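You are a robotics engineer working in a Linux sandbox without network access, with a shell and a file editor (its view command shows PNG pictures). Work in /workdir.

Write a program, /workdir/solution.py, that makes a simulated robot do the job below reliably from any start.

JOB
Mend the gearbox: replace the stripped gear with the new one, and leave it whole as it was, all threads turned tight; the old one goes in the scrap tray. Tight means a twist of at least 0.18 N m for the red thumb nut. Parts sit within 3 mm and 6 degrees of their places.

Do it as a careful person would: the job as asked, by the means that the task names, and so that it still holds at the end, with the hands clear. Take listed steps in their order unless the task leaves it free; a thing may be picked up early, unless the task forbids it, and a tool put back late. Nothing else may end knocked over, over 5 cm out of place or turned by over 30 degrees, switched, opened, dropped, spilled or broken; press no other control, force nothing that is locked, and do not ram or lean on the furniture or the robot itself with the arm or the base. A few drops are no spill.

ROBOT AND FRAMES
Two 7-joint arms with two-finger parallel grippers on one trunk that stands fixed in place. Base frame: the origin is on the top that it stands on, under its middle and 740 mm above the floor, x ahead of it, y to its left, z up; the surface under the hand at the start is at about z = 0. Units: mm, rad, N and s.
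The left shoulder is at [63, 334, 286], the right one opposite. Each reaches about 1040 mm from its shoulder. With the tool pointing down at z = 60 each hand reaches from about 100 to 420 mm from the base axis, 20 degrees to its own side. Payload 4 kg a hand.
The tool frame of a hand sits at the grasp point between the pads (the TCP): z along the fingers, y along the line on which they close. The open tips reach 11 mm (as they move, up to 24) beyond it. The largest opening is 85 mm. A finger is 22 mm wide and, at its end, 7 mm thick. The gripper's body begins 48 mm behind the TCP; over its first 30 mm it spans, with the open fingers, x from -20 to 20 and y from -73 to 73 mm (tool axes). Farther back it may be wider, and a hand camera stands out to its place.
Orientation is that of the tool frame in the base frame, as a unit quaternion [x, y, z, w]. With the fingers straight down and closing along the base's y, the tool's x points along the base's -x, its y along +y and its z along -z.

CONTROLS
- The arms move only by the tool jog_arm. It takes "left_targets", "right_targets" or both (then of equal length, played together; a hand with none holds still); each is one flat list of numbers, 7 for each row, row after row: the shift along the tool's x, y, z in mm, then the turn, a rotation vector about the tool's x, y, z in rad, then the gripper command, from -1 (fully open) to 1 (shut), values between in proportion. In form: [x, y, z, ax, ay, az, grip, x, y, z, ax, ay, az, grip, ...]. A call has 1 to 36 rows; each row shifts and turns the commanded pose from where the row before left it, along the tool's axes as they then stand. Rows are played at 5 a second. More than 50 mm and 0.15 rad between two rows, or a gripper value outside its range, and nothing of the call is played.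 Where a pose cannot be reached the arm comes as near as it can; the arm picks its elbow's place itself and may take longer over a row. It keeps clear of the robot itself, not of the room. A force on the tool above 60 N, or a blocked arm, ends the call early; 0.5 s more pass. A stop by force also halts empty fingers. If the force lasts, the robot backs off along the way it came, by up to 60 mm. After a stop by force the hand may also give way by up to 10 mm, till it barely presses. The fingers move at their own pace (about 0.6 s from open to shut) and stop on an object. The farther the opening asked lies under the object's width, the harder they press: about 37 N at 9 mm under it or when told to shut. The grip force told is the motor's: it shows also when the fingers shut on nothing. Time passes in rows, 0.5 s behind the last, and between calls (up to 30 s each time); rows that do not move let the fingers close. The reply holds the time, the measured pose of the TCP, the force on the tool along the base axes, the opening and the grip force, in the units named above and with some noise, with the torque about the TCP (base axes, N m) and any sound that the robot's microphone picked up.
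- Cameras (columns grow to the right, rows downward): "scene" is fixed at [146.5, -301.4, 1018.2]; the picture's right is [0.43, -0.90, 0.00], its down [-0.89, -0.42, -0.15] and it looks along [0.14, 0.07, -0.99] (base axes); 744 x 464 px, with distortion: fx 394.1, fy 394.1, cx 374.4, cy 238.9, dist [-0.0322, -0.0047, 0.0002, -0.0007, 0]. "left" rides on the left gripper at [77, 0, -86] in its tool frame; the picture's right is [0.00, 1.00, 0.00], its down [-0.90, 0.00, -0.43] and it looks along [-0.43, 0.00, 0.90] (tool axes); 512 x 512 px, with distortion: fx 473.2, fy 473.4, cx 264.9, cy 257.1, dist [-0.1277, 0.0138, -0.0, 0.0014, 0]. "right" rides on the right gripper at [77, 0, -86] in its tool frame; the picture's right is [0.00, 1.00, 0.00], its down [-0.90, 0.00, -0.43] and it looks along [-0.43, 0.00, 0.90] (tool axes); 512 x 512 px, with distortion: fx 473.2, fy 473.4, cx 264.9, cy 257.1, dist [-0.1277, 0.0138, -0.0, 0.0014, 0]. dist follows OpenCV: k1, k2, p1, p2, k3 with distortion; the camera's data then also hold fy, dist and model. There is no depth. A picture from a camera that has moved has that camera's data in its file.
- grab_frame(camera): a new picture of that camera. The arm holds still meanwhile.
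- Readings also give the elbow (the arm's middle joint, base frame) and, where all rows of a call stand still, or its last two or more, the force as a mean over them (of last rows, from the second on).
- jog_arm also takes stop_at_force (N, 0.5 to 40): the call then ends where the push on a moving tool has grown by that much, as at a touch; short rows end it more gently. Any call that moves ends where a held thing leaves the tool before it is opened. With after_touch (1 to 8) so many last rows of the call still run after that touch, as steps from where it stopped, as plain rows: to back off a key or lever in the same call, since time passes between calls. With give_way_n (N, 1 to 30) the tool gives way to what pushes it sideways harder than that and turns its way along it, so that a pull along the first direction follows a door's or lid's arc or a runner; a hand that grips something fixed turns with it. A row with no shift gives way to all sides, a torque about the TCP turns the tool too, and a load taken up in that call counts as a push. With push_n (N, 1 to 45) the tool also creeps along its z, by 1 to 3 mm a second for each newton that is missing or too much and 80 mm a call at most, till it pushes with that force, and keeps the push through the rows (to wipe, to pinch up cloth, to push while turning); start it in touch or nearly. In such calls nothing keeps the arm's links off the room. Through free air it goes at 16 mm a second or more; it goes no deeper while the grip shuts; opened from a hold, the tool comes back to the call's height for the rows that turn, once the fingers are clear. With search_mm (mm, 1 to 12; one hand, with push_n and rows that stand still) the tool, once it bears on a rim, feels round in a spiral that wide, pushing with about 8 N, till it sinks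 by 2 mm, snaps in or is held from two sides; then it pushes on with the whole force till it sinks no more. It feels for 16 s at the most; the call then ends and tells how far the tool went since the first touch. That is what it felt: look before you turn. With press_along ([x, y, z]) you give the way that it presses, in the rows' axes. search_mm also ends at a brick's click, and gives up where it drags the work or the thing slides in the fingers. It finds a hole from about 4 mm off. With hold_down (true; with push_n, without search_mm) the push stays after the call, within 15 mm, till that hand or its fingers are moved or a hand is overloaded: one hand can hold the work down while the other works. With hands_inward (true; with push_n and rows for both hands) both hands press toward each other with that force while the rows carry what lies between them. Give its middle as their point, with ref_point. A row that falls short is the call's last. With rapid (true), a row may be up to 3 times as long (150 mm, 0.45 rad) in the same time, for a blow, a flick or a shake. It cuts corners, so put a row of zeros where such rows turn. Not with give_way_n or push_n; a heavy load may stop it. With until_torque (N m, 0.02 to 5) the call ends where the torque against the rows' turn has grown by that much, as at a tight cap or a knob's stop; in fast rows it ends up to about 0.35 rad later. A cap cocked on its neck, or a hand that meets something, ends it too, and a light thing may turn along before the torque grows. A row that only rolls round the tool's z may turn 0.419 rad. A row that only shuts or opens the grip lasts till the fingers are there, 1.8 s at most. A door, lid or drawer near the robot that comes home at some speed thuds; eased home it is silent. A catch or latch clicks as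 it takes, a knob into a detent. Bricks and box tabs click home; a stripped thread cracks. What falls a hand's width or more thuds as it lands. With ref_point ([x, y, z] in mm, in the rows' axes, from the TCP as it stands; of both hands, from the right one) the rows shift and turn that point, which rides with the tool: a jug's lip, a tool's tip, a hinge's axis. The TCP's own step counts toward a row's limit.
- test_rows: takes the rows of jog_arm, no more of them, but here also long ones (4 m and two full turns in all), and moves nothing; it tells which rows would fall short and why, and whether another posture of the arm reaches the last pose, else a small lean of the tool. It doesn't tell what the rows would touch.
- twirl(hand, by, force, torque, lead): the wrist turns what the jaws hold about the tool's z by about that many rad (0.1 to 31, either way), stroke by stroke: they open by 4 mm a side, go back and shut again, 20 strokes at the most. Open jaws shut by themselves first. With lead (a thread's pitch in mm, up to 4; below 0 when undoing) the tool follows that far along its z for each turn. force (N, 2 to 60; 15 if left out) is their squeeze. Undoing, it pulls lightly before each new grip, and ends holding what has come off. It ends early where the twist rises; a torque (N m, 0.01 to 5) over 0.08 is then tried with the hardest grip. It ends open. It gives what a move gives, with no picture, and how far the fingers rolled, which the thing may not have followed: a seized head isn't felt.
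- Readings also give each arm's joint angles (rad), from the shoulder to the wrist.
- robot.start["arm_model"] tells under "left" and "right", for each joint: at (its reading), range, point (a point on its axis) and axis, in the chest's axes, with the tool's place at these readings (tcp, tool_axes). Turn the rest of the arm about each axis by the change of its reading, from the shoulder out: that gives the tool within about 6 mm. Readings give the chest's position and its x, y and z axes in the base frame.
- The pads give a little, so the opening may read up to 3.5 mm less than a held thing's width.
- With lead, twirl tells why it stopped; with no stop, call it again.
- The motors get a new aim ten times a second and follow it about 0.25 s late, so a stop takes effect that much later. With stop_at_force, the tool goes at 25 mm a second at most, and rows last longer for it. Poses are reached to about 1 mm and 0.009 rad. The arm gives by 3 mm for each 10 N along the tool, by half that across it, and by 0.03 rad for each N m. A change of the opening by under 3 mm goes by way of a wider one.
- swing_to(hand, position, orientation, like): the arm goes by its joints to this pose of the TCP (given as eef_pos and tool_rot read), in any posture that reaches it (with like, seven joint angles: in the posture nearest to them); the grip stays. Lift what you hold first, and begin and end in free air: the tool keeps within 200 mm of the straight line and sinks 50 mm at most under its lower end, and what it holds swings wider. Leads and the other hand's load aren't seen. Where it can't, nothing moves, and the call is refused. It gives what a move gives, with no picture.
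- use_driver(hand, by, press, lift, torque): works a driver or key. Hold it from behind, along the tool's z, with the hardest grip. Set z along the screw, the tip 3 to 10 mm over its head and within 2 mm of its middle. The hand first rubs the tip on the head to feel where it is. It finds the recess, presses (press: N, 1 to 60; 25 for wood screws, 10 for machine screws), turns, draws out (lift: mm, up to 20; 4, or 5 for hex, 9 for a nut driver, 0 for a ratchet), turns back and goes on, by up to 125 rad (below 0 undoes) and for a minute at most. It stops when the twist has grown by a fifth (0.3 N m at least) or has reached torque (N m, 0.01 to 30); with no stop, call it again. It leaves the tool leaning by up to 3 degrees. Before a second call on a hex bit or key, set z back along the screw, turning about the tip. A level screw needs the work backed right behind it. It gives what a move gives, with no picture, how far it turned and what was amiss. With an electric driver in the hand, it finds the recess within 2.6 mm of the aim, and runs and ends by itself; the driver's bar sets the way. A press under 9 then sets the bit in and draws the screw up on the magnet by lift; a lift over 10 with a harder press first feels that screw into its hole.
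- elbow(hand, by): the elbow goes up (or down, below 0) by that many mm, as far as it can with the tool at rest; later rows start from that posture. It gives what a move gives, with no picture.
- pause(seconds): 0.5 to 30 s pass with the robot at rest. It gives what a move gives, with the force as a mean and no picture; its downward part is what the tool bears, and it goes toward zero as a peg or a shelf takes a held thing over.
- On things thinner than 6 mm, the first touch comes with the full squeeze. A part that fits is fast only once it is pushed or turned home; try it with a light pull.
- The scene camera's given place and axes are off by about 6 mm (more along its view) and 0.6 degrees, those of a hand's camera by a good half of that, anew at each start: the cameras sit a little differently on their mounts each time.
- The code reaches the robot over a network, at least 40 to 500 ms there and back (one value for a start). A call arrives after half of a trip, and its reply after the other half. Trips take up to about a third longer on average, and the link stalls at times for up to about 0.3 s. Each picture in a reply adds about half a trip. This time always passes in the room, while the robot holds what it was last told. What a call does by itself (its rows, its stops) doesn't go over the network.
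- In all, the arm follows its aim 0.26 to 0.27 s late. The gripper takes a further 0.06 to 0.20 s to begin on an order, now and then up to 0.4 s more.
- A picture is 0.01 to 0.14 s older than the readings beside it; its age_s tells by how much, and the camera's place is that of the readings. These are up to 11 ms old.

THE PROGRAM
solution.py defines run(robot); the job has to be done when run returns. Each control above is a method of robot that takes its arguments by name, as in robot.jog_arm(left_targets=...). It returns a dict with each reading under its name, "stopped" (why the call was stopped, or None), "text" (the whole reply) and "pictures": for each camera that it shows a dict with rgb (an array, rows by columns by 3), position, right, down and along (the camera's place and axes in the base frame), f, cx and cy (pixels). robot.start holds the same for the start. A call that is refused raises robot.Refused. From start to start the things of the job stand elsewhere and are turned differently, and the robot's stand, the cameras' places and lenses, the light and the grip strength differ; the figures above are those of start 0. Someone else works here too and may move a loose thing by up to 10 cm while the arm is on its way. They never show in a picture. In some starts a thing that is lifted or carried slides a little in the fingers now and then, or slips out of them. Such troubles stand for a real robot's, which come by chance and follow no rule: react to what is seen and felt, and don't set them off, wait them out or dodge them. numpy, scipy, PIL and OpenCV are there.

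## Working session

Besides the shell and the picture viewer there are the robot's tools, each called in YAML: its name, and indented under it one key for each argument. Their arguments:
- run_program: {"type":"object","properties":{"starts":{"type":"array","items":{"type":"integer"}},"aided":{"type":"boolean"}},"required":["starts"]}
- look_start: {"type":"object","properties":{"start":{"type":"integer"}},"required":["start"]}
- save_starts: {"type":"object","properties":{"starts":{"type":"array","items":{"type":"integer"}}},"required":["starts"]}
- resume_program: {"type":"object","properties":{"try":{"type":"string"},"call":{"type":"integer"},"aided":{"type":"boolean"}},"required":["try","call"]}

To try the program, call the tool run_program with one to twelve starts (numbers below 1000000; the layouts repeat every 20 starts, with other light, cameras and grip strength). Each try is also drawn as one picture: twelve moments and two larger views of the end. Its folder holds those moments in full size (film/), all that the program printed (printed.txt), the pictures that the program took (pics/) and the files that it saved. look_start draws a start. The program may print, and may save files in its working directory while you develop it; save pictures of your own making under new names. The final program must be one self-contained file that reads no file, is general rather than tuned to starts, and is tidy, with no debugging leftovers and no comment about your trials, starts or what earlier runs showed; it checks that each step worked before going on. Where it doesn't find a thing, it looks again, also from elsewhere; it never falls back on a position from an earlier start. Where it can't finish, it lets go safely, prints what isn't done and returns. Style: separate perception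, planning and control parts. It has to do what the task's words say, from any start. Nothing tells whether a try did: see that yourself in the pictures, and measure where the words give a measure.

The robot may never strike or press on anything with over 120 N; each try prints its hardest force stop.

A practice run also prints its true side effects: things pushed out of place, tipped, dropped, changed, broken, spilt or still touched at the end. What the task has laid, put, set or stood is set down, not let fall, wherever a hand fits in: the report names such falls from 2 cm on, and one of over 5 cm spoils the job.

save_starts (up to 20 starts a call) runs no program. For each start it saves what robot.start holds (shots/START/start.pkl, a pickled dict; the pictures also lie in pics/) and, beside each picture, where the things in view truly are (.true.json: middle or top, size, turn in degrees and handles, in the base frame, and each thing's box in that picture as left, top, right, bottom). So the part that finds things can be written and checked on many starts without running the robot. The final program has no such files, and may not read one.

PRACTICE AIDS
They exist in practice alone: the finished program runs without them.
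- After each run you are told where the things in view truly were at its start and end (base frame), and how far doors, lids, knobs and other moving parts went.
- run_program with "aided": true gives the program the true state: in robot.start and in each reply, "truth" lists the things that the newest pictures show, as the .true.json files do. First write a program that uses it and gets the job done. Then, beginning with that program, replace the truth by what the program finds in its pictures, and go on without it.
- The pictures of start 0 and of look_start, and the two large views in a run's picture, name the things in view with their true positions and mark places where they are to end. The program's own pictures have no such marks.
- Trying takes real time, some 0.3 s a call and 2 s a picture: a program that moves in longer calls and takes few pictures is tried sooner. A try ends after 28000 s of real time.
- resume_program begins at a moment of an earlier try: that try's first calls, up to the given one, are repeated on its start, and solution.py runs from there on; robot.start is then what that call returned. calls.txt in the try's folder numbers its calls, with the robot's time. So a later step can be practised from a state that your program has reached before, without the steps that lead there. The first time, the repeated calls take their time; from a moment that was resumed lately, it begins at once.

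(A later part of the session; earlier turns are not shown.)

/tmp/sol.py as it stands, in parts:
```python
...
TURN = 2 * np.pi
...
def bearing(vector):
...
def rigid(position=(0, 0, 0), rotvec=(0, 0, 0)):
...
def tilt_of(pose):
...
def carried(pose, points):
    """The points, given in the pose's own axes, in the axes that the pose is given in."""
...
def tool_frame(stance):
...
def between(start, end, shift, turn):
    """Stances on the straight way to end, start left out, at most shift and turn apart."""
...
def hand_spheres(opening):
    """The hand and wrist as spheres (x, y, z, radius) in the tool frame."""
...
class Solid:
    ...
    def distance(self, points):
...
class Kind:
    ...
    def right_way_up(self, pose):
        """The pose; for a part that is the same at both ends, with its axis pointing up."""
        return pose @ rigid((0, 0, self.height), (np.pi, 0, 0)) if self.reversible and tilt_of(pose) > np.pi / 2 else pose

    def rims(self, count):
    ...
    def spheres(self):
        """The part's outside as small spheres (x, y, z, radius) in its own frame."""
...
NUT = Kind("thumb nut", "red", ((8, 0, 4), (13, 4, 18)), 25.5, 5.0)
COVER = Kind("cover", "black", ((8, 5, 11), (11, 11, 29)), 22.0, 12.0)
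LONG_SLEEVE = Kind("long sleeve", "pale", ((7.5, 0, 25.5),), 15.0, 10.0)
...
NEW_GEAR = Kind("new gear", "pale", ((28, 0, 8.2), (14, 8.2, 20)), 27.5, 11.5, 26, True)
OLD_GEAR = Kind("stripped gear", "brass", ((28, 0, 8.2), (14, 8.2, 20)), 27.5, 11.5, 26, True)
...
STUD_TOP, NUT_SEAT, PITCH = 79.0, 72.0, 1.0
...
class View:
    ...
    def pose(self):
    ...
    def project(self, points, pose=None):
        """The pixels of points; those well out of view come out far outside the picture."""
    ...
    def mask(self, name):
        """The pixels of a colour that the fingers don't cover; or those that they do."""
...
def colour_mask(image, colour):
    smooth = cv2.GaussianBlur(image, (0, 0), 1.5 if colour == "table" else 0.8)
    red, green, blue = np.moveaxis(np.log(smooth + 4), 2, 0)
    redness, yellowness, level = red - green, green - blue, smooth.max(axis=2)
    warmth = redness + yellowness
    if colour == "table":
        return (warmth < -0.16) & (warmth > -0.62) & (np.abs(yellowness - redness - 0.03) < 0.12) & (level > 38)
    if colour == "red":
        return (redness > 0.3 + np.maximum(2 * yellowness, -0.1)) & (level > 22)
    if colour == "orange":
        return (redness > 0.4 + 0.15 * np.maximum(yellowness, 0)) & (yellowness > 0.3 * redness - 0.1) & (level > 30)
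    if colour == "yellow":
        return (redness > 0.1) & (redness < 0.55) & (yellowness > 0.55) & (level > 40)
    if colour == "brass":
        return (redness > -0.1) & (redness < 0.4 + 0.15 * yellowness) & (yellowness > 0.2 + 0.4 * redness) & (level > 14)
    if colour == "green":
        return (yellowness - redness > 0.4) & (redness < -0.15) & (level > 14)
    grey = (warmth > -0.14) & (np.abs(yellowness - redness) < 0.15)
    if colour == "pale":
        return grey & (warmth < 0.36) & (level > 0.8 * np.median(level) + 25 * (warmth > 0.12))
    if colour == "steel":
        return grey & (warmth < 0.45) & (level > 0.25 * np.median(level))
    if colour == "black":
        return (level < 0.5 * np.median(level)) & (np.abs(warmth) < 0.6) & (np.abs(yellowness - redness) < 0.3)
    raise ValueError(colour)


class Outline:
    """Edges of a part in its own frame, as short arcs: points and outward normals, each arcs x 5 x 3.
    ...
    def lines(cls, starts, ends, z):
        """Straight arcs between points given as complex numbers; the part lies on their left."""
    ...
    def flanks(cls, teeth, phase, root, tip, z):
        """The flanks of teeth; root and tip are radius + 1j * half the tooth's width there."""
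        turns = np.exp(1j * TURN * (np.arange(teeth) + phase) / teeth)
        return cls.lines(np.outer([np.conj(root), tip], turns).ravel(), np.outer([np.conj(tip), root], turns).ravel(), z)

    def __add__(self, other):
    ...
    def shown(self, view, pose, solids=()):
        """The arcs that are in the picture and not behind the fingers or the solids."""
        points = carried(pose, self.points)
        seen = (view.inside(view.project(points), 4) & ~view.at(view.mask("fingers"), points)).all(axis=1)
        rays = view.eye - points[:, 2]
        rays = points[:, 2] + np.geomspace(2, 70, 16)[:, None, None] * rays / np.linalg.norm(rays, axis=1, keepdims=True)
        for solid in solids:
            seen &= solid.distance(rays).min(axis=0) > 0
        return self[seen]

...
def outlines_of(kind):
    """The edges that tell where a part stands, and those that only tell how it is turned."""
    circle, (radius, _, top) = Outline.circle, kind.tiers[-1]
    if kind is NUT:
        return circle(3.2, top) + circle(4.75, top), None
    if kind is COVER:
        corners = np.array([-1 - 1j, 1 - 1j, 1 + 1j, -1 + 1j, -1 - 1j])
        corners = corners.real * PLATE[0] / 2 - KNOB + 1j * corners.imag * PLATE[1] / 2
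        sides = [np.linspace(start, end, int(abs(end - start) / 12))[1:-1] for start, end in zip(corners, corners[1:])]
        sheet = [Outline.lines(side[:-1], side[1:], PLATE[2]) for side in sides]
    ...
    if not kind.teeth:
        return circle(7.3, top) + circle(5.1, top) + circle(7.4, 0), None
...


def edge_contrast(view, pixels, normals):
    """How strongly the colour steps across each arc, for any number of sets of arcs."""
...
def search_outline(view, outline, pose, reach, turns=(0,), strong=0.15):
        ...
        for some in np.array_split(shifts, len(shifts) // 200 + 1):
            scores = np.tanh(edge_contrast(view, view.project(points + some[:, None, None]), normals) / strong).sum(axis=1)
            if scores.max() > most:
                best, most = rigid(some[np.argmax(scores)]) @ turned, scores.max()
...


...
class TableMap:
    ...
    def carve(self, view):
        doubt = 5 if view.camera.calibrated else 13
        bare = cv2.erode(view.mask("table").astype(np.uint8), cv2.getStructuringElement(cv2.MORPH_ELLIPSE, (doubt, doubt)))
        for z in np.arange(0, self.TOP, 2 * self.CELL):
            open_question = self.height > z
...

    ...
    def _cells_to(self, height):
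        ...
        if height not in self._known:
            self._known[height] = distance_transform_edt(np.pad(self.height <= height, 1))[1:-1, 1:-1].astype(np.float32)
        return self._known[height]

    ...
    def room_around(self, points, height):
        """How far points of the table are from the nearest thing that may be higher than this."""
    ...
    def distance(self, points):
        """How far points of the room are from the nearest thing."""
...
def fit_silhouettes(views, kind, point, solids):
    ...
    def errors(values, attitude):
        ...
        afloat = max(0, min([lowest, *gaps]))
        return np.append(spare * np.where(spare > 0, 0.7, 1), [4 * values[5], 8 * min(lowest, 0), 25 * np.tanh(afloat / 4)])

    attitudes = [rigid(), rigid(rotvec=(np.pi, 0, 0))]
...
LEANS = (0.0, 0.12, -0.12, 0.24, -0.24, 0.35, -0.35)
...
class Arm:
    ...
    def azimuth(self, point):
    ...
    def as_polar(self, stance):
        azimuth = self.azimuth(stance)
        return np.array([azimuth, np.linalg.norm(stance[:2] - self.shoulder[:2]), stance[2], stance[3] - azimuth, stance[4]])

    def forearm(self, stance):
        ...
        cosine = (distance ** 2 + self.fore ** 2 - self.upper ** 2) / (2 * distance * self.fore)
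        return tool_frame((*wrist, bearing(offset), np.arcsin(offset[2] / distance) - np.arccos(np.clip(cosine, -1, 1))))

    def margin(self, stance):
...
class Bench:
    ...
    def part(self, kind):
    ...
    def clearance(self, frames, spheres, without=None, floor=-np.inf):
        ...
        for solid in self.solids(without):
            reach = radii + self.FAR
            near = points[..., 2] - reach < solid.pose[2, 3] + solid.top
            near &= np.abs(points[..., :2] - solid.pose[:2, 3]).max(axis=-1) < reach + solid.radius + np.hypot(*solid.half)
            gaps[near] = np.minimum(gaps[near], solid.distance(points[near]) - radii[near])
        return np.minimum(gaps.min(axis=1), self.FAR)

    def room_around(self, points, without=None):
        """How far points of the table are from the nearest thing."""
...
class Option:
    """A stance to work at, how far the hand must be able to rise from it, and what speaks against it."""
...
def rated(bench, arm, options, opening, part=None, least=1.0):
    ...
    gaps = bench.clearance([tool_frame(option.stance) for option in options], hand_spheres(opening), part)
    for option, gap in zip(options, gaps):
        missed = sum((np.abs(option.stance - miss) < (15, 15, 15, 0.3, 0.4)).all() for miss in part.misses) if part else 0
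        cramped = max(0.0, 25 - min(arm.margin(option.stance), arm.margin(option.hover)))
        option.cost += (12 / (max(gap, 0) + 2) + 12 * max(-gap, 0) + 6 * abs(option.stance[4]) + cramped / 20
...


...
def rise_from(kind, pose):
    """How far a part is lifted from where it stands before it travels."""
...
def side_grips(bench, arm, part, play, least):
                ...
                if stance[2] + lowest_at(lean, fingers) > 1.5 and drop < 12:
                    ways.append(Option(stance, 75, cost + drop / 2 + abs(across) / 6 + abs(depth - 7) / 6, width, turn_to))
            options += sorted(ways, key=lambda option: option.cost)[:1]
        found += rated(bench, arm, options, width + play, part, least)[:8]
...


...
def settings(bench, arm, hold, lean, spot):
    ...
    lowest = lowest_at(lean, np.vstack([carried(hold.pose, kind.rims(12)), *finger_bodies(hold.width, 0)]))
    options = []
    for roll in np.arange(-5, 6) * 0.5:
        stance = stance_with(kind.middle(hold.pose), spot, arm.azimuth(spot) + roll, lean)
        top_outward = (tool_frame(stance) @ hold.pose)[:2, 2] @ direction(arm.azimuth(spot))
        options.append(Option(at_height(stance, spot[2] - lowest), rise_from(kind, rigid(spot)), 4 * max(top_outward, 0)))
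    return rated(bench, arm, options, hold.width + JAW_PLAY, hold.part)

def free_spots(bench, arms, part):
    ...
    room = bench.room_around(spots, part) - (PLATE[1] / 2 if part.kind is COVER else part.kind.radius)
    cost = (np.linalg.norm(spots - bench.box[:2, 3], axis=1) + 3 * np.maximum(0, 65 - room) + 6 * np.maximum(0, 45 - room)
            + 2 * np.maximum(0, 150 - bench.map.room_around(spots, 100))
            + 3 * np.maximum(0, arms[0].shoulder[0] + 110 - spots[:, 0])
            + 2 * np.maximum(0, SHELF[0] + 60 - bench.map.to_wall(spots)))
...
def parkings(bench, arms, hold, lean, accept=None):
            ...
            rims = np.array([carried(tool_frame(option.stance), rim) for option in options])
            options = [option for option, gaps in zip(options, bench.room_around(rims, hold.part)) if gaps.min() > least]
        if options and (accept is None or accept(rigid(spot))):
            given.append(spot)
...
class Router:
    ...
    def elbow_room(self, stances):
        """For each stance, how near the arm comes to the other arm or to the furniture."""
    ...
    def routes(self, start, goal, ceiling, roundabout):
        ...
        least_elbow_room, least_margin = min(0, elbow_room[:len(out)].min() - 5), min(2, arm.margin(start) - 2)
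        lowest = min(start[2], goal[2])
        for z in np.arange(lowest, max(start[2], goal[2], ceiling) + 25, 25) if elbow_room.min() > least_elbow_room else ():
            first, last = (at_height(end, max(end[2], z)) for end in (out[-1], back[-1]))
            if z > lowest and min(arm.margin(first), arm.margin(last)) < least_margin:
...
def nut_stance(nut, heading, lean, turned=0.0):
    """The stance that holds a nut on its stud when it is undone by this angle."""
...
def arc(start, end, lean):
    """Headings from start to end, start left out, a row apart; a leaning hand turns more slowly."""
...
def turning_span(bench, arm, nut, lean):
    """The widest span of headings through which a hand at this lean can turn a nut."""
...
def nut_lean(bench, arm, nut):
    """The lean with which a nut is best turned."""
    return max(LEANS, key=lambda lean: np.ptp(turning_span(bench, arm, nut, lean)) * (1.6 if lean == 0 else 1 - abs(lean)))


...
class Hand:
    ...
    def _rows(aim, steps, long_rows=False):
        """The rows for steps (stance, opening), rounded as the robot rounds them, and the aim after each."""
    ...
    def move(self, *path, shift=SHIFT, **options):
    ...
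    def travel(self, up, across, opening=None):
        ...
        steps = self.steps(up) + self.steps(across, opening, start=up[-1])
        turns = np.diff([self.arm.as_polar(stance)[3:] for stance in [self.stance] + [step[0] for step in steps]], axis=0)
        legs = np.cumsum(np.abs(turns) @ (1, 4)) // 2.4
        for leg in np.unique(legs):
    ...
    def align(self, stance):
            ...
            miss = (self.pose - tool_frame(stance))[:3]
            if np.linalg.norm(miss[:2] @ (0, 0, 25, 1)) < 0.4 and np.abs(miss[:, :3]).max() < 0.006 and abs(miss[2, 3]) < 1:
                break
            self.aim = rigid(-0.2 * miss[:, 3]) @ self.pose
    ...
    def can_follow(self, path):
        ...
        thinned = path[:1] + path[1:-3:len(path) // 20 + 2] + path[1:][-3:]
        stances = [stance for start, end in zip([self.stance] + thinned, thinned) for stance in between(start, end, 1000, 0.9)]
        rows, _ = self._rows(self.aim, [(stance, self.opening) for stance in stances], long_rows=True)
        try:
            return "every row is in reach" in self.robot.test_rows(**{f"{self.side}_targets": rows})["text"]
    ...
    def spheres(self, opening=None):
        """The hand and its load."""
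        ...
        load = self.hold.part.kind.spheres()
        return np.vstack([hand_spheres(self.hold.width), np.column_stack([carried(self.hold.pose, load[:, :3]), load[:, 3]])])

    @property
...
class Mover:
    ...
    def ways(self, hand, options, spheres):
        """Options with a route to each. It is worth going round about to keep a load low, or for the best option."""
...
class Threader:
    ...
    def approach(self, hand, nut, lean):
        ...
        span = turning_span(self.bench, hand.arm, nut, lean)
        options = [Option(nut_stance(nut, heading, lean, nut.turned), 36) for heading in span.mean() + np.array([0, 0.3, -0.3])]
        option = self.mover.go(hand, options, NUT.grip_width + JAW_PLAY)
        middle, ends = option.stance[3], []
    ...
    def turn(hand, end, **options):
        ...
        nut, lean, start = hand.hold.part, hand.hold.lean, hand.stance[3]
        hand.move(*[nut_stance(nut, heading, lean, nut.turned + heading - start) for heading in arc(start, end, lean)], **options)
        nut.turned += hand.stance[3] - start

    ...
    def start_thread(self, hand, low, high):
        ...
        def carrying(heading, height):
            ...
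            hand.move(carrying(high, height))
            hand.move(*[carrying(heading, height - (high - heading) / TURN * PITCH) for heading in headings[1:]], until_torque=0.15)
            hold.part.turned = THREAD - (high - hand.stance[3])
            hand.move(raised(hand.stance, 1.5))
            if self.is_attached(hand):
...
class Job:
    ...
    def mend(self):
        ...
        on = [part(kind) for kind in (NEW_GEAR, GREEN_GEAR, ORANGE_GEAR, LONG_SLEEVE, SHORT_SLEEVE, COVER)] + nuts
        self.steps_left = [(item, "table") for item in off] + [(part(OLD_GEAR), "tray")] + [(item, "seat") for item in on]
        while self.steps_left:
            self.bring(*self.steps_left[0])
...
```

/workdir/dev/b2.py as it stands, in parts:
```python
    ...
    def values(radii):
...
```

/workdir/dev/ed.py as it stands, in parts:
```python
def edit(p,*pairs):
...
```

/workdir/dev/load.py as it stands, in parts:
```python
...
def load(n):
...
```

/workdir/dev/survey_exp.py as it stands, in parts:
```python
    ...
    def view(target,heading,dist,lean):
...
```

```bash
cd /workdir/dev; python3 - <<'E'
from ed import edit
edit('src/00_model.py',
('''        return pose @ rigid((0, 0, self.height), (np.pi, 0, 0)) if self.reversible and tilt_of(pose) > np.pi / 2 else pose
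''','''        if self.reversible and tilt_of(pose) > np.pi / 2:
            return pose @ rigid((0, 0, self.height), (np.pi, 0, 0))
        return pose
'''))
edit('src/10_views.py',
('''        return (redness > -0.1) & (redness < 0.4 + 0.15 * yellowness) & (yellowness > 0.2 + 0.4 * redness) & (level > 14)
''','''        return ((redness > -0.1) & (redness < 0.4 + 0.15 * yellowness) & (yellowness > 0.2 + 0.4 * redness)
                & (level > 14))
'''))
edit('src/11_fit.py',
('''        return cls.lines(np.outer([np.conj(root), tip], turns).ravel(), np.outer([np.conj(tip), root], turns).ravel(), z)
''','''        starts, ends = np.outer([np.conj(root), tip], turns), np.outer([np.conj(tip), root], turns)
        return cls.lines(starts.ravel(), ends.ravel(), z)
'''),
('''        rays = points[:, 2] + np.geomspace(2, 70, 16)[:, None, None] * rays / np.linalg.norm(rays, axis=1, keepdims=True)
        for solid in solids:
            seen &= solid.distance(rays).min(axis=0) > 0
''','''        rays /= np.linalg.norm(rays, axis=1, keepdims=True)
        on_rays = points[:, 2] + np.geomspace(2, 70, 16)[:, None, None] * rays
        for solid in solids:
            seen &= solid.distance(on_rays).min(axis=0) > 0
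'''),
('''            scores = np.tanh(edge_contrast(view, view.project(points + some[:, None, None]), normals) / strong).sum(axis=1)
''','''            contrast = edge_contrast(view, view.project(points + some[:, None, None]), normals)
            scores = np.tanh(contrast / strong).sum(axis=1)
'''),
('''    circle, (radius, _, top) = Outline.circle, kind.tiers[-1]
''','''    circle, top = Outline.circle, kind.height
'''))
edit('src/12_survey.py',
('''        doubt = 5 if view.camera.calibrated else 13
        bare = cv2.erode(view.mask("table").astype(np.uint8), cv2.getStructuringElement(cv2.MORPH_ELLIPSE, (doubt, doubt)))
''','''        doubt = cv2.getStructuringElement(cv2.MORPH_ELLIPSE, (5, 5) if view.camera.calibrated else (13, 13))
        bare = cv2.erode(view.mask("table").astype(np.uint8), doubt)
'''),
('''            self._known[height] = distance_transform_edt(np.pad(self.height <= height, 1))[1:-1, 1:-1].astype(np.float32)
''','''            lower = np.pad(self.height <= height, 1)
            self._known[height] = distance_transform_edt(lower)[1:-1, 1:-1].astype(np.float32)
'''))
edit('src/13_search.py',
('''        return np.append(spare * np.where(spare > 0, 0.7, 1), [4 * values[5], 8 * min(lowest, 0), 25 * np.tanh(afloat / 4)])
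''','''        unlikely = [4 * values[5], 8 * min(lowest, 0), 25 * np.tanh(afloat / 4)]
        return np.append(spare * np.where(spare > 0, 0.7, 1), unlikely)
'''))
edit('src/20_planning.py',
('''        azimuth = self.azimuth(stance)
        return np.array([azimuth, np.linalg.norm(stance[:2] - self.shoulder[:2]), stance[2], stance[3] - azimuth, stance[4]])
''','''        azimuth, radius = self.azimuth(stance), np.linalg.norm(stance[:2] - self.shoulder[:2])
        return np.array([azimuth, radius, stance[2], stance[3] - azimuth, stance[4]])
'''),
('''        return tool_frame((*wrist, bearing(offset), np.arcsin(offset[2] / distance) - np.arccos(np.clip(cosine, -1, 1))))
''','''        slope = np.arcsin(offset[2] / distance) - np.arccos(np.clip(cosine, -1, 1))
        return tool_frame((*wrist, bearing(offset), slope))
'''),
('''            reach = radii + self.FAR
            near = points[..., 2] - reach < solid.pose[2, 3] + solid.top
            near &= np.abs(points[..., :2] - solid.pose[:2, 3]).max(axis=-1) < reach + solid.radius + np.hypot(*solid.half)
''','''            reach, size = radii + self.FAR, solid.radius + np.hypot(*solid.half)
            near = points[..., 2] - reach < solid.pose[2, 3] + solid.top
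            near &= np.abs(points[..., :2] - solid.pose[:2, 3]).max(axis=-1) < reach + size
'''),
('''    for option, gap in zip(options, gaps):
        missed = sum((np.abs(option.stance - miss) < (15, 15, 15, 0.3, 0.4)).all() for miss in part.misses) if part else 0
''','''    misses = [] if part is None else part.misses
    for option, gap in zip(options, gaps):
        missed = sum((np.abs(option.stance - miss) < (15, 15, 15, 0.3, 0.4)).all() for miss in misses)
'''),
('''                    ways.append(Option(stance, 75, cost + drop / 2 + abs(across) / 6 + abs(depth - 7) / 6, width, turn_to))
''','''                    off_middle = abs(across) + abs(depth - 7)
                    ways.append(Option(stance, 75, cost + drop / 2 + off_middle / 6, width, turn_to))
'''),
('''    options = []
    for roll in np.arange(-5, 6) * 0.5:
''','''    rise, options = rise_from(kind, rigid(spot)), []
    for roll in np.arange(-5, 6) * 0.5:
'''),
('''spot[2] - lowest), rise_from(kind, rigid(spot)), 4 * max(top_outward, 0)))
''','''spot[2] - lowest), rise, 4 * max(top_outward, 0)))
'''),
('''    cost = (np.linalg.norm(spots - bench.box[:2, 3], axis=1) + 3 * np.maximum(0, 65 - room) + 6 * np.maximum(0, 45 - room)
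''','''    cost = (np.linalg.norm(spots - bench.box[:2, 3], axis=1)
            + 3 * np.maximum(0, 65 - room) + 6 * np.maximum(0, 45 - room)
'''),
('''            options = [option for option, gaps in zip(options, bench.room_around(rims, hold.part)) if gaps.min() > least]
''','''            gaps = bench.room_around(rims, hold.part).min(axis=1)
            options = [option for option, gap in zip(options, gaps) if gap > least]
'''),
('''        lowest = min(start[2], goal[2])
        for z in np.arange(lowest, max(start[2], goal[2], ceiling) + 25, 25) if elbow_room.min() > least_elbow_room else ():
''','''        if elbow_room.min() <= least_elbow_room:
            return
        lowest = min(start[2], goal[2])
        for z in np.arange(lowest, max(start[2], goal[2], ceiling) + 25, 25):
'''),
('''    return max(LEANS, key=lambda lean: np.ptp(turning_span(bench, arm, nut, lean)) * (1.6 if lean == 0 else 1 - abs(lean)))
''','''    def merit(lean):
        return np.ptp(turning_span(bench, arm, nut, lean)) * (1.6 if lean == 0 else 1 - abs(lean))

    return max(LEANS, key=merit)
'''))
edit('src/30_control.py',
('''        turns = np.diff([self.arm.as_polar(stance)[3:] for stance in [self.stance] + [step[0] for step in steps]], axis=0)
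''','''        stances = [self.stance] + [stance for stance, _ in steps]
        turns = np.diff([self.arm.as_polar(stance)[3:] for stance in stances], axis=0)
'''),
('''            if np.linalg.norm(miss[:2] @ (0, 0, 25, 1)) < 0.4 and np.abs(miss[:, :3]).max() < 0.006 and abs(miss[2, 3]) < 1:
''','''            tips_aside = np.linalg.norm(miss[:2] @ (0, 0, 25, 1))
            if tips_aside < 0.4 and abs(miss[2, 3]) < 1 and np.abs(miss[:, :3]).max() < 0.006:
'''),
('''        stances = [stance for start, end in zip([self.stance] + thinned, thinned) for stance in between(start, end, 1000, 0.9)]
        rows, _ = self._rows(self.aim, [(stance, self.opening) for stance in stances], long_rows=True)
''','''        steps = [(stance, self.opening) for start, end in zip([self.stance] + thinned, thinned)
                 for stance in between(start, end, 1000, 0.9)]
        rows, _ = self._rows(self.aim, steps, long_rows=True)
'''),
('''        return np.vstack([hand_spheres(self.hold.width), np.column_stack([carried(self.hold.pose, load[:, :3]), load[:, 3]])])
''','''        load[:, :3] = carried(self.hold.pose, load[:, :3])
        return np.vstack([hand_spheres(self.hold.width), load])
'''))
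edit('src/40_job.py',
('''        options = [Option(nut_stance(nut, heading, lean, nut.turned), 36) for heading in span.mean() + np.array([0, 0.3, -0.3])]
''','''        options = [Option(nut_stance(nut, span.mean() + aside, lean, nut.turned), 36) for aside in (0, 0.3, -0.3)]
'''),
('''        hand.move(*[nut_stance(nut, heading, lean, nut.turned + heading - start) for heading in arc(start, end, lean)], **options)
''','''        path = [nut_stance(nut, heading, lean, nut.turned + heading - start) for heading in arc(start, end, lean)]
        hand.move(*path, **options)
'''),
('''            hand.move(*[carrying(heading, height - (high - heading) / TURN * PITCH) for heading in headings[1:]], until_torque=0.15)
''','''            hand.move(*[carrying(heading, height - (high - heading) / TURN * PITCH) for heading in headings[1:]],
                      until_torque=0.15)
'''),
('''        self.steps_left = [(item, "table") for item in off] + [(part(OLD_GEAR), "tray")] + [(item, "seat") for item in on]
''','''        self.steps_left = [*product(off, ["table"]), (part(OLD_GEAR), "tray"), *product(on, ["seat"])]
'''))
E
cd /workdir; awk 'length>120 {print FILENAME": "FNR": "length}' src/*.py; cat src/*.py > /tmp/sol.py; python3 -c "import ast;ast.parse(open('/tmp/sol.py').read())"; python3 -m pycodestyle --max-line-length=120 /tmp/sol.py 2>&1 | head -3
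cd dev; python3 -c "
from S import *
for k in (NUT,COVER,LONG_SLEEVE,NEW_GEAR): print(k.spheres().dtype)"
(timeout 500 python3 fake.py /tmp/o1.png 0 4 > /tmp/g1.txt 2>&1 &) ; timeout 500 python3 fake.py /tmp/o2.png 8 13 > /tmp/g2.txt 2>&1; sleep 5; cat /tmp/g1.txt /tmp/g2.txt | cut -c1-100; ls /workdir/runs | tail -3
```

```text
python3.13: No module named pycodestyle
float64
float64
float64
float64
0 left sim 993 calls 534 cpu 23 |thu l ^137>ta |thu l ^137>ta |thu l ^137>ta |cov l ^137>ta |lon l ^
4 left sim 1220 calls 589 cpu 16 |thu l ^137>ta |thu l ^137>ta |thu l ^139>ta/0.24 |cov l ^137>ta |l
8 left sim 1222 calls 586 cpu 22 |thu l ^137>ta |thu l ^137>ta |thu l ^139>ta/0.24 |cov l ^137>ta |l
13 right sim 1071 calls 557 cpu 22 |thu r ^137>ta |thu r ^137>ta |thu r ^137>ta |cov r ^137>ta |lon 
029_start74
029_start76
029_start78
```

```bash
cd /workdir; cat src/*.py > solution.py; rm -rf data/src_v4; cp -r src data/src_v4; cp solution.py data/solution_v4.py; wc -l solution.py; df -h /workdir | tail -1; du -sh runs data
```

```text
2203 solution.py
/dev/vda        252G  9.7G   72G  12% /
4.4G	runs
3.9G	data
```

run_program:
  starts: [100,101,102,103,104,105,106,107,108,109,110,111]
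  aided: false

```text
start 100: the program ran to its end; ended at 1523 s after 962 calls; force stops 0; side effects: none; picture: runs/030_start100/film.png
truly, at the start (base frame, mm): new gear middle [122.0, -245.0, 10.0], turned -51.0 degrees; green gear middle [264.0, -172.0, 42.0], turned -45.0 degrees; orange output gear middle [291.0, -199.0, 64.0], turned -45.0 degrees; long sleeve middle [238.0, -146.0, 54.0], turned -45.0 degrees; short sleeve middle [264.0, -172.0, 59.0], turned -45.0 degrees; clear gearbox cover middle [260.0, -168.0, 82.0], turned -45.0 degrees; red thumb nut middle [172.0, -125.0, 81.0], turned -45.0 degrees; red thumb nut middle [217.0, -80.0, 81.0], turned -45.0 degrees; red thumb nut middle [325.0, -233.0, 81.0], turned -45.0 degrees; stripped gear middle [239.0, -144.0, 31.0], turned -45.0 degrees; scrap tray top [467.0, -353.0, 4.0], turned -45.0 degrees; leaflet middle [603.0, 1.0, 133.0], turned -40.0 degrees; scrap tray middle [467.0, -353.0, 18.0], turned -45.0 degrees
truly, at the end (base frame, mm): new gear middle [238.0, -146.0, 31.0], turned -128.0 degrees; green gear middle [264.0, -172.0, 42.0], turned -32.0 degrees; orange output gear middle [291.0, -199.0, 64.0], turned -52.0 degrees; long sleeve middle [238.0, -146.0, 54.0], turned -68.0 degrees; short sleeve middle [264.0, -172.0, 59.0], turned 1.0 degrees; clear gearbox cover middle [260.0, -167.0, 81.0], turned -45.0 degrees; red thumb nut middle [172.0, -125.0, 81.0], turned -23.0 degrees; red thumb nut middle [217.0, -80.0, 81.0], turned -39.0 degrees; red thumb nut middle [325.0, -233.0, 81.0], turned -39.0 degrees; stripped gear middle [454.0, -343.0, 14.0], turned -45.0 degrees; scrap tray top [467.0, -353.0, 4.0], turned -45.0 degrees; leaflet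 middle [603.0, 1.0, 133.0], turned -40.0 degrees
Trying again: the cover stopped 10.5 mm short of its seat.
Done: the new gear is in, the nuts are tight, and the stripped gear is in the scrap tray.

start 101: the program ran to its end; ended at 1690 s after 1054 calls; force stops 0; side effects: none; picture: runs/030_start101/film.png
truly, at the start (base frame, mm): new gear middle [233.0, 85.0, 10.0], turned -177.0 degrees; green gear middle [215.0, -258.0, 42.0], turned -90.0 degrees; orange output gear middle [215.0, -296.0, 64.0], turned -90.0 degrees; long sleeve middle [215.0, -221.0, 54.0], turned -90.0 degrees; short sleeve middle [215.0, -258.0, 59.0], turned -90.0 degrees; clear gearbox cover middle [215.0, -252.0, 82.0], turned -90.0 degrees; red thumb nut middle [183.0, -160.0, 81.0], turned -90.0 degrees; red thumb nut middle [247.0, -160.0, 81.0], turned -90.0 degrees; red thumb nut middle [215.0, -344.0, 81.0], turned -90.0 degrees; stripped gear middle [217.0, -221.0, 31.0], turned -90.0 degrees; leaflet middle [584.0, -142.0, 133.0], turned -71.0 degrees; small stock bin middle [300.0, -835.0, 35.0], turned -90.0 degrees; scrap tray middle [230.0, -530.0, 18.0], turned -90.0 degrees
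truly, at the end (base frame, mm): new gear middle [215.0, -221.0, 31.0], turned 173.0 degrees; green gear middle [215.0, -258.0, 42.0], turned -101.0 degrees; orange output gear middle [215.0, -296.0, 64.0], turned -98.0 degrees; long sleeve middle [215.0, -222.0, 54.0], turned -90.0 degrees; short sleeve middle [215.0, -258.0, 59.0], turned -90.0 degrees; clear gearbox cover middle [214.0, -251.0, 81.0], turned -90.0 degrees; red thumb nut middle [183.0, -160.0, 81.0], turned -88.0 degrees; red thumb nut middle [247.0, -160.0, 81.0], turned -86.0 degrees; red thumb nut middle [215.0, -344.0, 81.0], turned 60.0 degrees; stripped gear middle [232.0, -529.0, 14.0], turned 26.0 degrees; scrap tray top [230.0, -530.0, 4.0], turned -90.0 degrees; leaflet middle [584.0, -142.0, 133.0], turned -71.0 degrees
Done: the new gear is in, the nuts are tight, and the stripped gear is in the scrap tray.

start 102: the program ran to its end; ended at 1599 s after 944 calls; force stops 0; side effects: none; picture: runs/030_start102/film.png
truly, at the start (base frame, mm): new gear middle [279.0, 278.0, 10.0], turned -8.0 degrees; green gear middle [215.0, 42.0, 42.0], turned -90.0 degrees; orange output gear middle [215.0, 4.0, 64.0], turned -90.0 degrees; long sleeve middle [215.0, 79.0, 54.0], turned -90.0 degrees; short sleeve middle [215.0, 42.0, 59.0], turned -90.0 degrees; clear gearbox cover middle [215.0, 48.0, 82.0], turned -90.0 degrees; red thumb nut middle [183.0, 140.0, 81.0], turned -90.0 degrees; red thumb nut middle [247.0, 140.0, 81.0], turned -90.0 degrees; red thumb nut middle [215.0, -44.0, 81.0], turned -90.0 degrees; stripped gear middle [217.0, 79.0, 31.0], turned -90.0 degrees; scrap tray top [230.0, -230.0, 4.0], turned -90.0 degrees; leaflet middle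 [531.0, 77.0, 133.0], turned -99.0 degrees; scrap tray middle [230.0, -230.0, 18.0], turned -90.0 degrees
truly, at the end (base frame, mm): new gear middle [215.0, 78.0, 31.0], turned 7.0 degrees; green gear middle [215.0, 42.0, 42.0], turned -78.0 degrees; orange output gear middle [215.0, 4.0, 64.0], turned -95.0 degrees; long sleeve middle [215.0, 79.0, 54.0], turned -111.0 degrees; short sleeve middle [215.0, 42.0, 59.0], turned -90.0 degrees; clear gearbox cover middle [214.0, 48.0, 81.0], turned -90.0 degrees; red thumb nut middle [183.0, 140.0, 81.0], turned -102.0 degrees; red thumb nut middle [247.0, 140.0, 81.0], turned -95.0 degrees; red thumb nut middle [215.0, -44.0, 81.0], turned -67.0 degrees; stripped gear middle [237.0, -212.0, 14.0], turned -102.0 degrees; scrap tray top [230.0, -230.0, 4.0], turned -90.0 degrees; scrap tray middle [230.0, -230.0, 18.0], turned -90.0 degrees; leaflet middle [531.0, 77.0, 133.0], turned -99.0 degrees
Done: the new gear is in, the nuts are tight, and the stripped gear is in the scrap tray.

start 103: the program ran to its end; ended at 2575 s after 1262 calls; force stops 0; side effects: none; picture: runs/030_start103/film.png
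truly, at the start (base frame, mm): new gear middle [135.0, 36.0, 10.0], turned 77.0 degrees; green gear middle [215.0, -258.0, 42.0], turned -90.0 degrees; orange output gear middle [215.0, -296.0, 64.0], turned -90.0 degrees; long sleeve middle [215.0, -221.0, 54.0], turned -90.0 degrees; clear gearbox cover middle [215.0, -252.0, 82.0], turned -90.0 degrees; red thumb nut middle [183.0, -160.0, 81.0], turned -90.0 degrees; red thumb nut middle [247.0, -160.0, 81.0], turned -90.0 degrees; red thumb nut middle [215.0, -344.0, 81.0], turned -90.0 degrees; stripped gear middle [217.0, -221.0, 31.0], turned -90.0 degrees; scrap tray top [230.0, -530.0, 4.0], turned -90.0 degrees; leaflet middle [565.0, -312.0, 133.0], turned -104.0 degrees; scrap tray middle [230.0, -530.0, 18.0], turned -90.0 degrees
truly, at the end (base frame, mm): new gear middle [215.0, -222.0, 31.0], turned 21.0 degrees; green gear middle [215.0, -258.0, 42.0], turned -101.0 degrees; orange output gear middle [215.0, -296.0, 64.0], turned -113.0 degrees; long sleeve middle [215.0, -222.0, 54.0], turned -90.0 degrees; short sleeve middle [215.0, -258.0, 59.0], turned -90.0 degrees; clear gearbox cover middle [215.0, -252.0, 81.0], turned -90.0 degrees; red thumb nut middle [183.0, -160.0, 81.0], turned -78.0 degrees; red thumb nut middle [247.0, -160.0, 81.0], turned -83.0 degrees; red thumb nut middle [215.0, -344.0, 81.0], turned 83.0 degrees; stripped gear middle [234.0, -529.0, 14.0], turned -154.0 degrees; scrap tray top [230.0, -530.0, 4.0], turned -90.0 degrees; leaflet middle [565.0, -312.0, 133.0], turned -104.0 degrees
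Trying again: the new gear is not in the fingers.
Trying again: the green gear is not in the fingers.
Trying again: the green gear slid in the fingers.
Trying again: the cover is not in the fingers.
Trying again: the thumb nut is not where it was.
Done: the new gear is in, the nuts are tight, and the stripped gear is in the scrap tray.

start 104: the program ran to its end; ended at 1828 s after 1101 calls; force stops 0; side effects: none; picture: runs/030_start104/film.png
truly, at the start (base frame, mm): new gear middle [235.0, 22.0, 10.0], turned -180.0 degrees; green gear middle [215.0, -308.0, 42.0], turned -90.0 degrees; orange output gear middle [215.0, -346.0, 64.0], turned -90.0 degrees; long sleeve middle [215.0, -271.0, 54.0], turned -90.0 degrees; short sleeve middle [215.0, -308.0, 59.0], turned -90.0 degrees; clear gearbox cover middle [215.0, -302.0, 82.0], turned -90.0 degrees; red thumb nut middle [183.0, -210.0, 81.0], turned -90.0 degrees; red thumb nut middle [247.0, -210.0, 81.0], turned -90.0 degrees; red thumb nut middle [215.0, -394.0, 81.0], turned -90.0 degrees; stripped gear middle [217.0, -271.0, 31.0], turned -90.0 degrees; leaflet middle [499.0, -418.0, 133.0], turned -88.0 degrees; scrap tray middle [230.0, -580.0, 18.0], turned -90.0 degrees
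truly, at the end (base frame, mm): new gear middle [215.0, -272.0, 31.0], turned 173.0 degrees; green gear middle [215.0, -308.0, 42.0], turned -102.0 degrees; orange output gear middle [215.0, -346.0, 64.0], turned -98.0 degrees; long sleeve middle [215.0, -271.0, 54.0], turned -90.0 degrees; short sleeve middle [215.0, -308.0, 59.0], turned -90.0 degrees; clear gearbox cover middle [215.0, -302.0, 81.0], turned -90.0 degrees; red thumb nut middle [183.0, -210.0, 81.0], turned -60.0 degrees; red thumb nut middle [247.0, -210.0, 81.0], turned -85.0 degrees; red thumb nut middle [215.0, -394.0, 81.0], turned -71.0 degrees; small stock bin middle [300.0, 285.0, 35.0], turned -90.0 degrees
Trying again: the thumb nut is not where it was.
Done: the new gear is in, the nuts are tight, and the stripped gear is in the scrap tray.

start 105: the program ran to its end; ended at 1770 s after 1135 calls; force stops 0; side effects: none; picture: runs/030_start105/film.png
truly, at the start (base frame, mm): new gear middle [392.0, -249.0, 10.0], turned 150.0 degrees; green gear middle [215.0, -258.0, 42.0], turned -90.0 degrees; orange output gear middle [215.0, -296.0, 64.0], turned -90.0 degrees; long sleeve middle [215.0, -221.0, 54.0], turned -90.0 degrees; short sleeve middle [215.0, -258.0, 59.0], turned -90.0 degrees; clear gearbox cover middle [215.0, -252.0, 82.0], turned -90.0 degrees; red thumb nut middle [183.0, -160.0, 81.0], turned -90.0 degrees; red thumb nut middle [247.0, -160.0, 81.0], turned -90.0 degrees; red thumb nut middle [215.0, -344.0, 81.0], turned -90.0 degrees; stripped gear middle [217.0, -221.0, 31.0], turned -90.0 degrees; scrap tray top [230.0, -530.0, 4.0], turned -90.0 degrees; leaflet middle [604.0, -252.0, 133.0], turned -76.0 degrees; scrap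 tray middle [230.0, -530.0, 18.0], turned -90.0 degrees
truly, at the end (base frame, mm): new gear middle [215.0, -221.0, 31.0], turned 146.0 degrees; green gear middle [215.0, -258.0, 42.0], turned -103.0 degrees; orange output gear middle [215.0, -296.0, 64.0], turned -125.0 degrees; long sleeve middle [215.0, -222.0, 54.0], turned -89.0 degrees; short sleeve middle [215.0, -258.0, 59.0], turned -91.0 degrees; clear gearbox cover middle [216.0, -251.0, 81.0], turned -90.0 degrees; red thumb nut middle [183.0, -160.0, 81.0], turned -96.0 degrees; red thumb nut middle [247.0, -160.0, 81.0], turned -79.0 degrees; red thumb nut middle [215.0, -344.0, 81.0], turned 97.0 degrees; stripped gear middle [238.0, -531.0, 14.0], turned 177.0 degrees; scrap tray top [230.0, -530.0, 4.0], turned -90.0 degrees; leaflet middle [604.0, -252.0, 133.0], turned -76.0 degrees
Trying again: the cover is not in the fingers.
Trying again: the thumb nut is not where it was.
Done: the new gear is in, the nuts are tight, and the stripped gear is in the scrap tray.

start 106: the program ran to its end; ended at 2275 s after 1185 calls; force stops 0; side effects: none; picture: runs/030_start106/film.png
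truly, at the start (base frame, mm): new gear middle [313.0, -72.0, 10.0], turned 116.0 degrees; green gear middle [228.0, -136.0, 42.0], turned -45.0 degrees; orange output gear middle [255.0, -163.0, 64.0], turned -45.0 degrees; long sleeve middle [203.0, -111.0, 54.0], turned -45.0 degrees; short sleeve middle [228.0, -136.0, 59.0], turned -45.0 degrees; clear gearbox cover middle [224.0, -132.0, 82.0], turned -45.0 degrees; red thumb nut middle [136.0, -90.0, 81.0], turned -45.0 degrees; red thumb nut middle [182.0, -45.0, 81.0], turned -45.0 degrees; red thumb nut middle [289.0, -197.0, 81.0], turned -45.0 degrees; stripped gear middle [204.0, -109.0, 31.0], turned -45.0 degrees; scrap tray top [431.0, -318.0, 4.0], turned -45.0 degrees; leaflet middle [521.0, -6.0, 133.0], turned -35.0 degrees; small stock bin middle [697.0, -484.0, 35.0], turned -45.0 degrees; scrap tray middle [431.0, -318.0, 18.0], turned -45.0 degrees
truly, at the end (base frame, mm): new gear middle [203.0, -111.0, 31.0], turned 79.0 degrees; green gear middle [228.0, -136.0, 42.0], turned 59.0 degrees; orange output gear middle [256.0, -164.0, 64.0], turned -52.0 degrees; long sleeve middle [203.0, -111.0, 54.0], turned -19.0 degrees; short sleeve middle [228.0, -137.0, 59.0], turned -45.0 degrees; clear gearbox cover middle [225.0, -132.0, 81.0], turned -45.0 degrees; red thumb nut middle [136.0, -90.0, 81.0], turned -15.0 degrees; red thumb nut middle [182.0, -45.0, 81.0], turned -42.0 degrees; red thumb nut middle [289.0, -197.0, 81.0], turned -62.0 degrees; stripped gear middle [414.0, -313.0, 14.0], turned 172.0 degrees; scrap tray top [431.0, -318.0, 4.0], turned -45.0 degrees; leaflet middle [521.0, -6.0, 133.0], turned -35.0 degrees
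Trying again: the green gear is not where it was.
Trying again: the cover is not where it was.
Trying again: the cover is not where it was.
Trying again: the cover stopped 2.8 mm short of its seat.
Trying again: the cover is not where it was.
Trying again: the cover is not where it was.
Trying again: the cover is not where it was.
Done: the new gear is in, the nuts are tight, and the stripped gear is in the scrap tray.

start 107: the program ran to its end; ended at 1644 s after 1029 calls; force stops 0; side effects: none; picture: runs/030_start107/film.png
truly, at the start (base frame, mm): new gear middle [70.0, 178.0, 10.0], turned -120.0 degrees; green gear middle [215.0, 42.0, 42.0], turned -90.0 degrees; orange output gear middle [215.0, 4.0, 64.0], turned -90.0 degrees; long sleeve middle [215.0, 79.0, 54.0], turned -90.0 degrees; short sleeve middle [215.0, 42.0, 59.0], turned -90.0 degrees; clear gearbox cover middle [215.0, 48.0, 82.0], turned -90.0 degrees; red thumb nut middle [183.0, 140.0, 81.0], turned -90.0 degrees; red thumb nut middle [247.0, 140.0, 81.0], turned -90.0 degrees; red thumb nut middle [215.0, -44.0, 81.0], turned -90.0 degrees; stripped gear middle [217.0, 79.0, 31.0], turned -90.0 degrees; scrap tray top [230.0, -230.0, 4.0], turned -90.0 degrees; leaflet middle [475.0, 82.0, 133.0], turned -70.0 degrees; scrap tray middle [230.0, -230.0, 18.0], turned -90.0 degrees
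truly, at the end (base frame, mm): new gear middle [215.0, 79.0, 31.0], turned -35.0 degrees; green gear middle [215.0, 42.0, 42.0], turned -73.0 degrees; orange output gear middle [215.0, 4.0, 64.0], turned -98.0 degrees; long sleeve middle [215.0, 79.0, 54.0], turned -92.0 degrees; short sleeve middle [215.0, 42.0, 59.0], turned 3.0 degrees; clear gearbox cover middle [214.0, 49.0, 81.0], turned -90.0 degrees; red thumb nut middle [183.0, 140.0, 81.0], turned -103.0 degrees; red thumb nut middle [247.0, 140.0, 81.0], turned -81.0 degrees; red thumb nut middle [215.0, -44.0, 81.0], turned -159.0 degrees; stripped gear middle [237.0, -227.0, 14.0], turned -134.0 degrees; scrap tray top [230.0, -230.0, 4.0], turned -90.0 degrees; scrap tray middle [230.0, -230.0, 18.0], turned -90.0 degrees; leaflet middle [475.0, 82.0, 133.0], turned -70.0 degrees
Trying again: the short sleeve is not where it was.
Done: the new gear is in, the nuts are tight, and the stripped gear is in the scrap tray.

start 108: the program ran to its end; ended at 1903 s after 1047 calls; force stops 0; side effects: none; picture: runs/030_start108/film.png
truly, at the start (base frame, mm): new gear middle [292.0, -6.0, 10.0], turned -172.0 degrees; green gear middle [215.0, -308.0, 42.0], turned -90.0 degrees; orange output gear middle [215.0, -346.0, 64.0], turned -90.0 degrees; long sleeve middle [215.0, -271.0, 54.0], turned -90.0 degrees; short sleeve middle [215.0, -308.0, 59.0], turned -90.0 degrees; clear gearbox cover middle [215.0, -302.0, 82.0], turned -90.0 degrees; red thumb nut middle [183.0, -210.0, 81.0], turned -90.0 degrees; red thumb nut middle [247.0, -210.0, 81.0], turned -90.0 degrees; red thumb nut middle [215.0, -394.0, 81.0], turned -90.0 degrees; stripped gear middle [217.0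, -271.0, 31.0], turned -90.0 degrees; scrap tray top [230.0, -580.0, 4.0], turned -90.0 degrees; leaflet middle [541.0, -283.0, 133.0], turned -89.0 degrees; scrap tray middle [230.0, -580.0, 18.0], turned -90.0 degrees
truly, at the end (base frame, mm): new gear middle [215.0, -271.0, 31.0], turned 173.0 degrees; green gear middle [215.0, -308.0, 42.0], turned -101.0 degrees; orange output gear middle [215.0, -346.0, 64.0], turned -126.0 degrees; long sleeve middle [215.0, -271.0, 54.0], turned -90.0 degrees; short sleeve middle [215.0, -308.0, 59.0], turned -90.0 degrees; clear gearbox cover middle [215.0, -303.0, 81.0], turned -90.0 degrees; red thumb nut middle [183.0, -210.0, 81.0], turned -74.0 degrees; red thumb nut middle [247.0, -210.0, 81.0], turned -83.0 degrees; red thumb nut middle [215.0, -394.0, 81.0], turned -25.0 degrees; stripped gear middle [233.0, -581.0, 14.0], turned 110.0 degrees; scrap tray top [230.0, -580.0, 4.0], turned -90.0 degrees; leaflet middle [541.0, -283.0, 133.0], turned -89.0 degrees; small stock bin middle [300.0, 285.0, 35.0], turned -90.0 degrees
Done: the new gear is in, the nuts are tight, and the stripped gear is in the scrap tray.

start 109: the program ran to its end; ended at 2089 s after 1229 calls; force stops 0; side effects: none; picture: runs/030_start109/film.png
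truly, at the start (base frame, mm): new gear middle [237.0, 310.0, 10.0], turned 72.0 degrees; green gear middle [215.0, 42.0, 42.0], turned -90.0 degrees; orange output gear middle [215.0, 4.0, 64.0], turned -90.0 degrees; long sleeve middle [215.0, 79.0, 54.0], turned -90.0 degrees; short sleeve middle [215.0, 42.0, 59.0], turned -90.0 degrees; clear gearbox cover middle [215.0, 48.0, 82.0], turned -90.0 degrees; red thumb nut middle [183.0, 140.0, 81.0], turned -90.0 degrees; red thumb nut middle [247.0, 140.0, 81.0], turned -90.0 degrees; red thumb nut middle [215.0, -44.0, 81.0], turned -90.0 degrees; stripped gear middle [217.0, 79.0, 31.0], turned -90.0 degrees; scrap tray top [148.0, -116.0, 4.0], turned 172.0 degrees; leaflet middle [464.0, 127.0, 133.0], turned -85.0 degrees; small stock bin middle [300.0, 635.0, 35.0], turned -90.0 degrees; scrap tray middle [148.0, -116.0, 18.0], turned 172.0 degrees
truly, at the end (base frame, mm): new gear middle [215.0, 79.0, 31.0], turned 35.0 degrees; green gear middle [215.0, 42.0, 42.0], turned 13.0 degrees; orange output gear middle [215.0, 4.0, 64.0], turned -96.0 degrees; long sleeve middle [215.0, 78.0, 54.0], turned -90.0 degrees; short sleeve middle [215.0, 42.0, 59.0], turned -91.0 degrees; clear gearbox cover middle [214.0, 48.0, 81.0], turned -90.0 degrees; red thumb nut middle [183.0, 140.0, 81.0], turned -96.0 degrees; red thumb nut middle [247.0, 140.0, 81.0], turned -88.0 degrees; red thumb nut middle [215.0, -44.0, 81.0], turned -90.0 degrees; stripped gear middle [154.0, -115.0, 14.0], turned -98.0 degrees; scrap tray top [148.0, -116.0, 4.0], turned 172.0 degrees; scrap tray middle [148.0, -116.0, 18.0], turned 172.0 degrees; leaflet middle [464.0, 127.0, 133.0], turned -85.0 degrees
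Trying again: the new gear is not in the fingers.
Trying again: the green gear is not in the fingers.
Trying again: the thumb nut is not where it was.
Done: the new gear is in, the nuts are tight, and the stripped gear is in the scrap tray.

start 110: the program ran to its end; ended at 2006 s after 1246 calls; force stops 0; side effects: none; picture: runs/030_start110/film.png
truly, at the start (base frame, mm): new gear middle [50.0, 137.0, 10.0], turned 31.0 degrees; green gear middle [165.0, 92.0, 42.0], turned -90.0 degrees; orange output gear middle [165.0, 54.0, 64.0], turned -90.0 degrees; long sleeve middle [165.0, 129.0, 54.0], turned -90.0 degrees; short sleeve middle [165.0, 92.0, 59.0], turned -90.0 degrees; clear gearbox cover middle [165.0, 98.0, 82.0], turned -90.0 degrees; red thumb nut middle [133.0, 190.0, 81.0], turned -90.0 degrees; red thumb nut middle [197.0, 190.0, 81.0], turned -90.0 degrees; red thumb nut middle [165.0, 6.0, 81.0], turned -90.0 degrees; stripped gear middle [167.0, 129.0, 31.0], turned -90.0 degrees; scrap tray top [180.0, -180.0, 4.0], turned -90.0 degrees; leaflet middle [407.0, 218.0, 133.0], turned -84.0 degrees; small stock bin middle [250.0, 685.0, 35.0], turned -90.0 degrees
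truly, at the end (base frame, mm): new gear middle [165.0, 128.0, 31.0], turned 34.0 degrees; green gear middle [165.0, 92.0, 42.0], turned -77.0 degrees; orange output gear middle [165.0, 54.0, 64.0], turned -68.0 degrees; long sleeve middle [165.0, 129.0, 54.0], turned -111.0 degrees; short sleeve middle [165.0, 92.0, 59.0], turned -68.0 degrees; clear gearbox cover middle [165.0, 98.0, 81.0], turned -90.0 degrees; red thumb nut middle [133.0, 190.0, 81.0], turned 9.0 degrees; red thumb nut middle [197.0, 190.0, 81.0], turned -79.0 degrees; red thumb nut middle [165.0, 6.0, 81.0], turned -76.0 degrees; stripped gear middle [185.0, -159.0, 14.0], turned -110.0 degrees; scrap tray top [180.0, -180.0, 4.0], turned -90.0 degrees; scrap tray middle [180.0, -180.0, 18.0], turned -90.0 degrees; leaflet middle [407.0, 218.0, 133.0], turned -84.0 degrees
Trying again: the cover is not in the fingers.
Trying again: the cover is not where it was.
Trying again: the green gear slid in the fingers.
Trying again: the long sleeve is not where it was.
Trying again: the cover slid in the fingers.
Trying again: something is in the way of the cover.
Trying again: the cover slid in the fingers.
Done: the new gear is in, the nuts are tight, and the stripped gear is in the scrap tray.

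start 111: the program ran to its end; ended at 1876 s after 1125 calls; force stops 0; side effects: none; picture: runs/030_start111/film.png
truly, at the start (base frame, mm): new gear middle [212.0, -322.0, 10.0], turned -20.0 degrees; green gear middle [264.0, -172.0, 42.0], turned -45.0 degrees; orange output gear middle [291.0, -199.0, 64.0], turned -45.0 degrees; long sleeve middle [238.0, -146.0, 54.0], turned -45.0 degrees; short sleeve middle [264.0, -172.0, 59.0], turned -45.0 degrees; clear gearbox cover middle [260.0, -168.0, 82.0], turned -45.0 degrees; red thumb nut middle [172.0, -125.0, 81.0], turned -45.0 degrees; red thumb nut middle [217.0, -80.0, 81.0], turned -45.0 degrees; red thumb nut middle [325.0, -233.0, 81.0], turned -45.0 degrees; stripped gear middle [239.0, -144.0, 31.0], turned -45.0 degrees; scrap tray top [467.0, -354.0, 4.0], turned -45.0 degrees; leaflet middle [513.0, -70.0, 133.0], turned -31.0 degrees; scrap tray middle [467.0, -354.0, 18.0], turned -45.0 degrees; small stock bin middle [732.0, -520.0, 35.0], turned -45.0 degrees
truly, at the end (base frame, mm): new gear middle [238.0, -146.0, 31.0], turned -17.0 degrees; green gear middle [263.0, -172.0, 42.0], turned -44.0 degrees; orange output gear middle [291.0, -199.0, 64.0], turned -59.0 degrees; long sleeve middle [238.0, -146.0, 54.0], turned -67.0 degrees; short sleeve middle [264.0, -171.0, 59.0], turned -45.0 degrees; clear gearbox cover middle [260.0, -169.0, 81.0], turned -45.0 degrees; red thumb nut middle [172.0, -125.0, 81.0], turned -50.0 degrees; red thumb nut middle [217.0, -80.0, 81.0], turned -117.0 degrees; red thumb nut middle [325.0, -233.0, 81.0], turned -48.0 degrees; stripped gear middle [456.0, -341.0, 14.0], turned -44.0 degrees; scrap tray top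 [467.0, -354.0, 4.0], turned -45.0 degrees; leaflet middle [513.0, -70.0, 133.0], turned -31.0 degrees
Trying again: the thumb nut slid in the fingers.
Trying again: the fingers did not get hold of the thumb nut.
Trying again: the thumb nut slid in the fingers.
Done: the new gear is in, the nuts are tight, and the stripped gear is in the scrap tray.
```

```bash
cd /workdir; ls runs/030_start104 runs/030_start104/film; ls runs/030_start104/pics | wc -l; cat dev/keep.sh; head -5 runs/030_start106/calls.txt | cut -c1-300; du -sh runs/030_start10[46]
```

```text
runs/030_start104:
calls.txt
film
film.png
pics
printed.txt
solution.py

runs/030_start104/film:
00_0s.png
01_39s.png
02_86s.png
03_167s.png
04_266s.png
05_414s.png
06_613s.png
07_755s.png
08_937s.png
09_1217s.png
10_1499s.png
11_1828s.png
234
#!/bin/bash
# keep pictures of the runs with the given prefix
for d in /workdir/runs/$1_*; do n=$(basename $d); mkdir -p /workdir/data/$n; cp -n $d/pics/* /workdir/data/$n/ 2>/dev/null; done
1 0.2 s grab_frame
2 2.3 s jog_arm
3 3.7 s pause
4 5.1 s pause
5 5.5 s grab_frame
39M	runs/030_start104
46M	runs/030_start106
```

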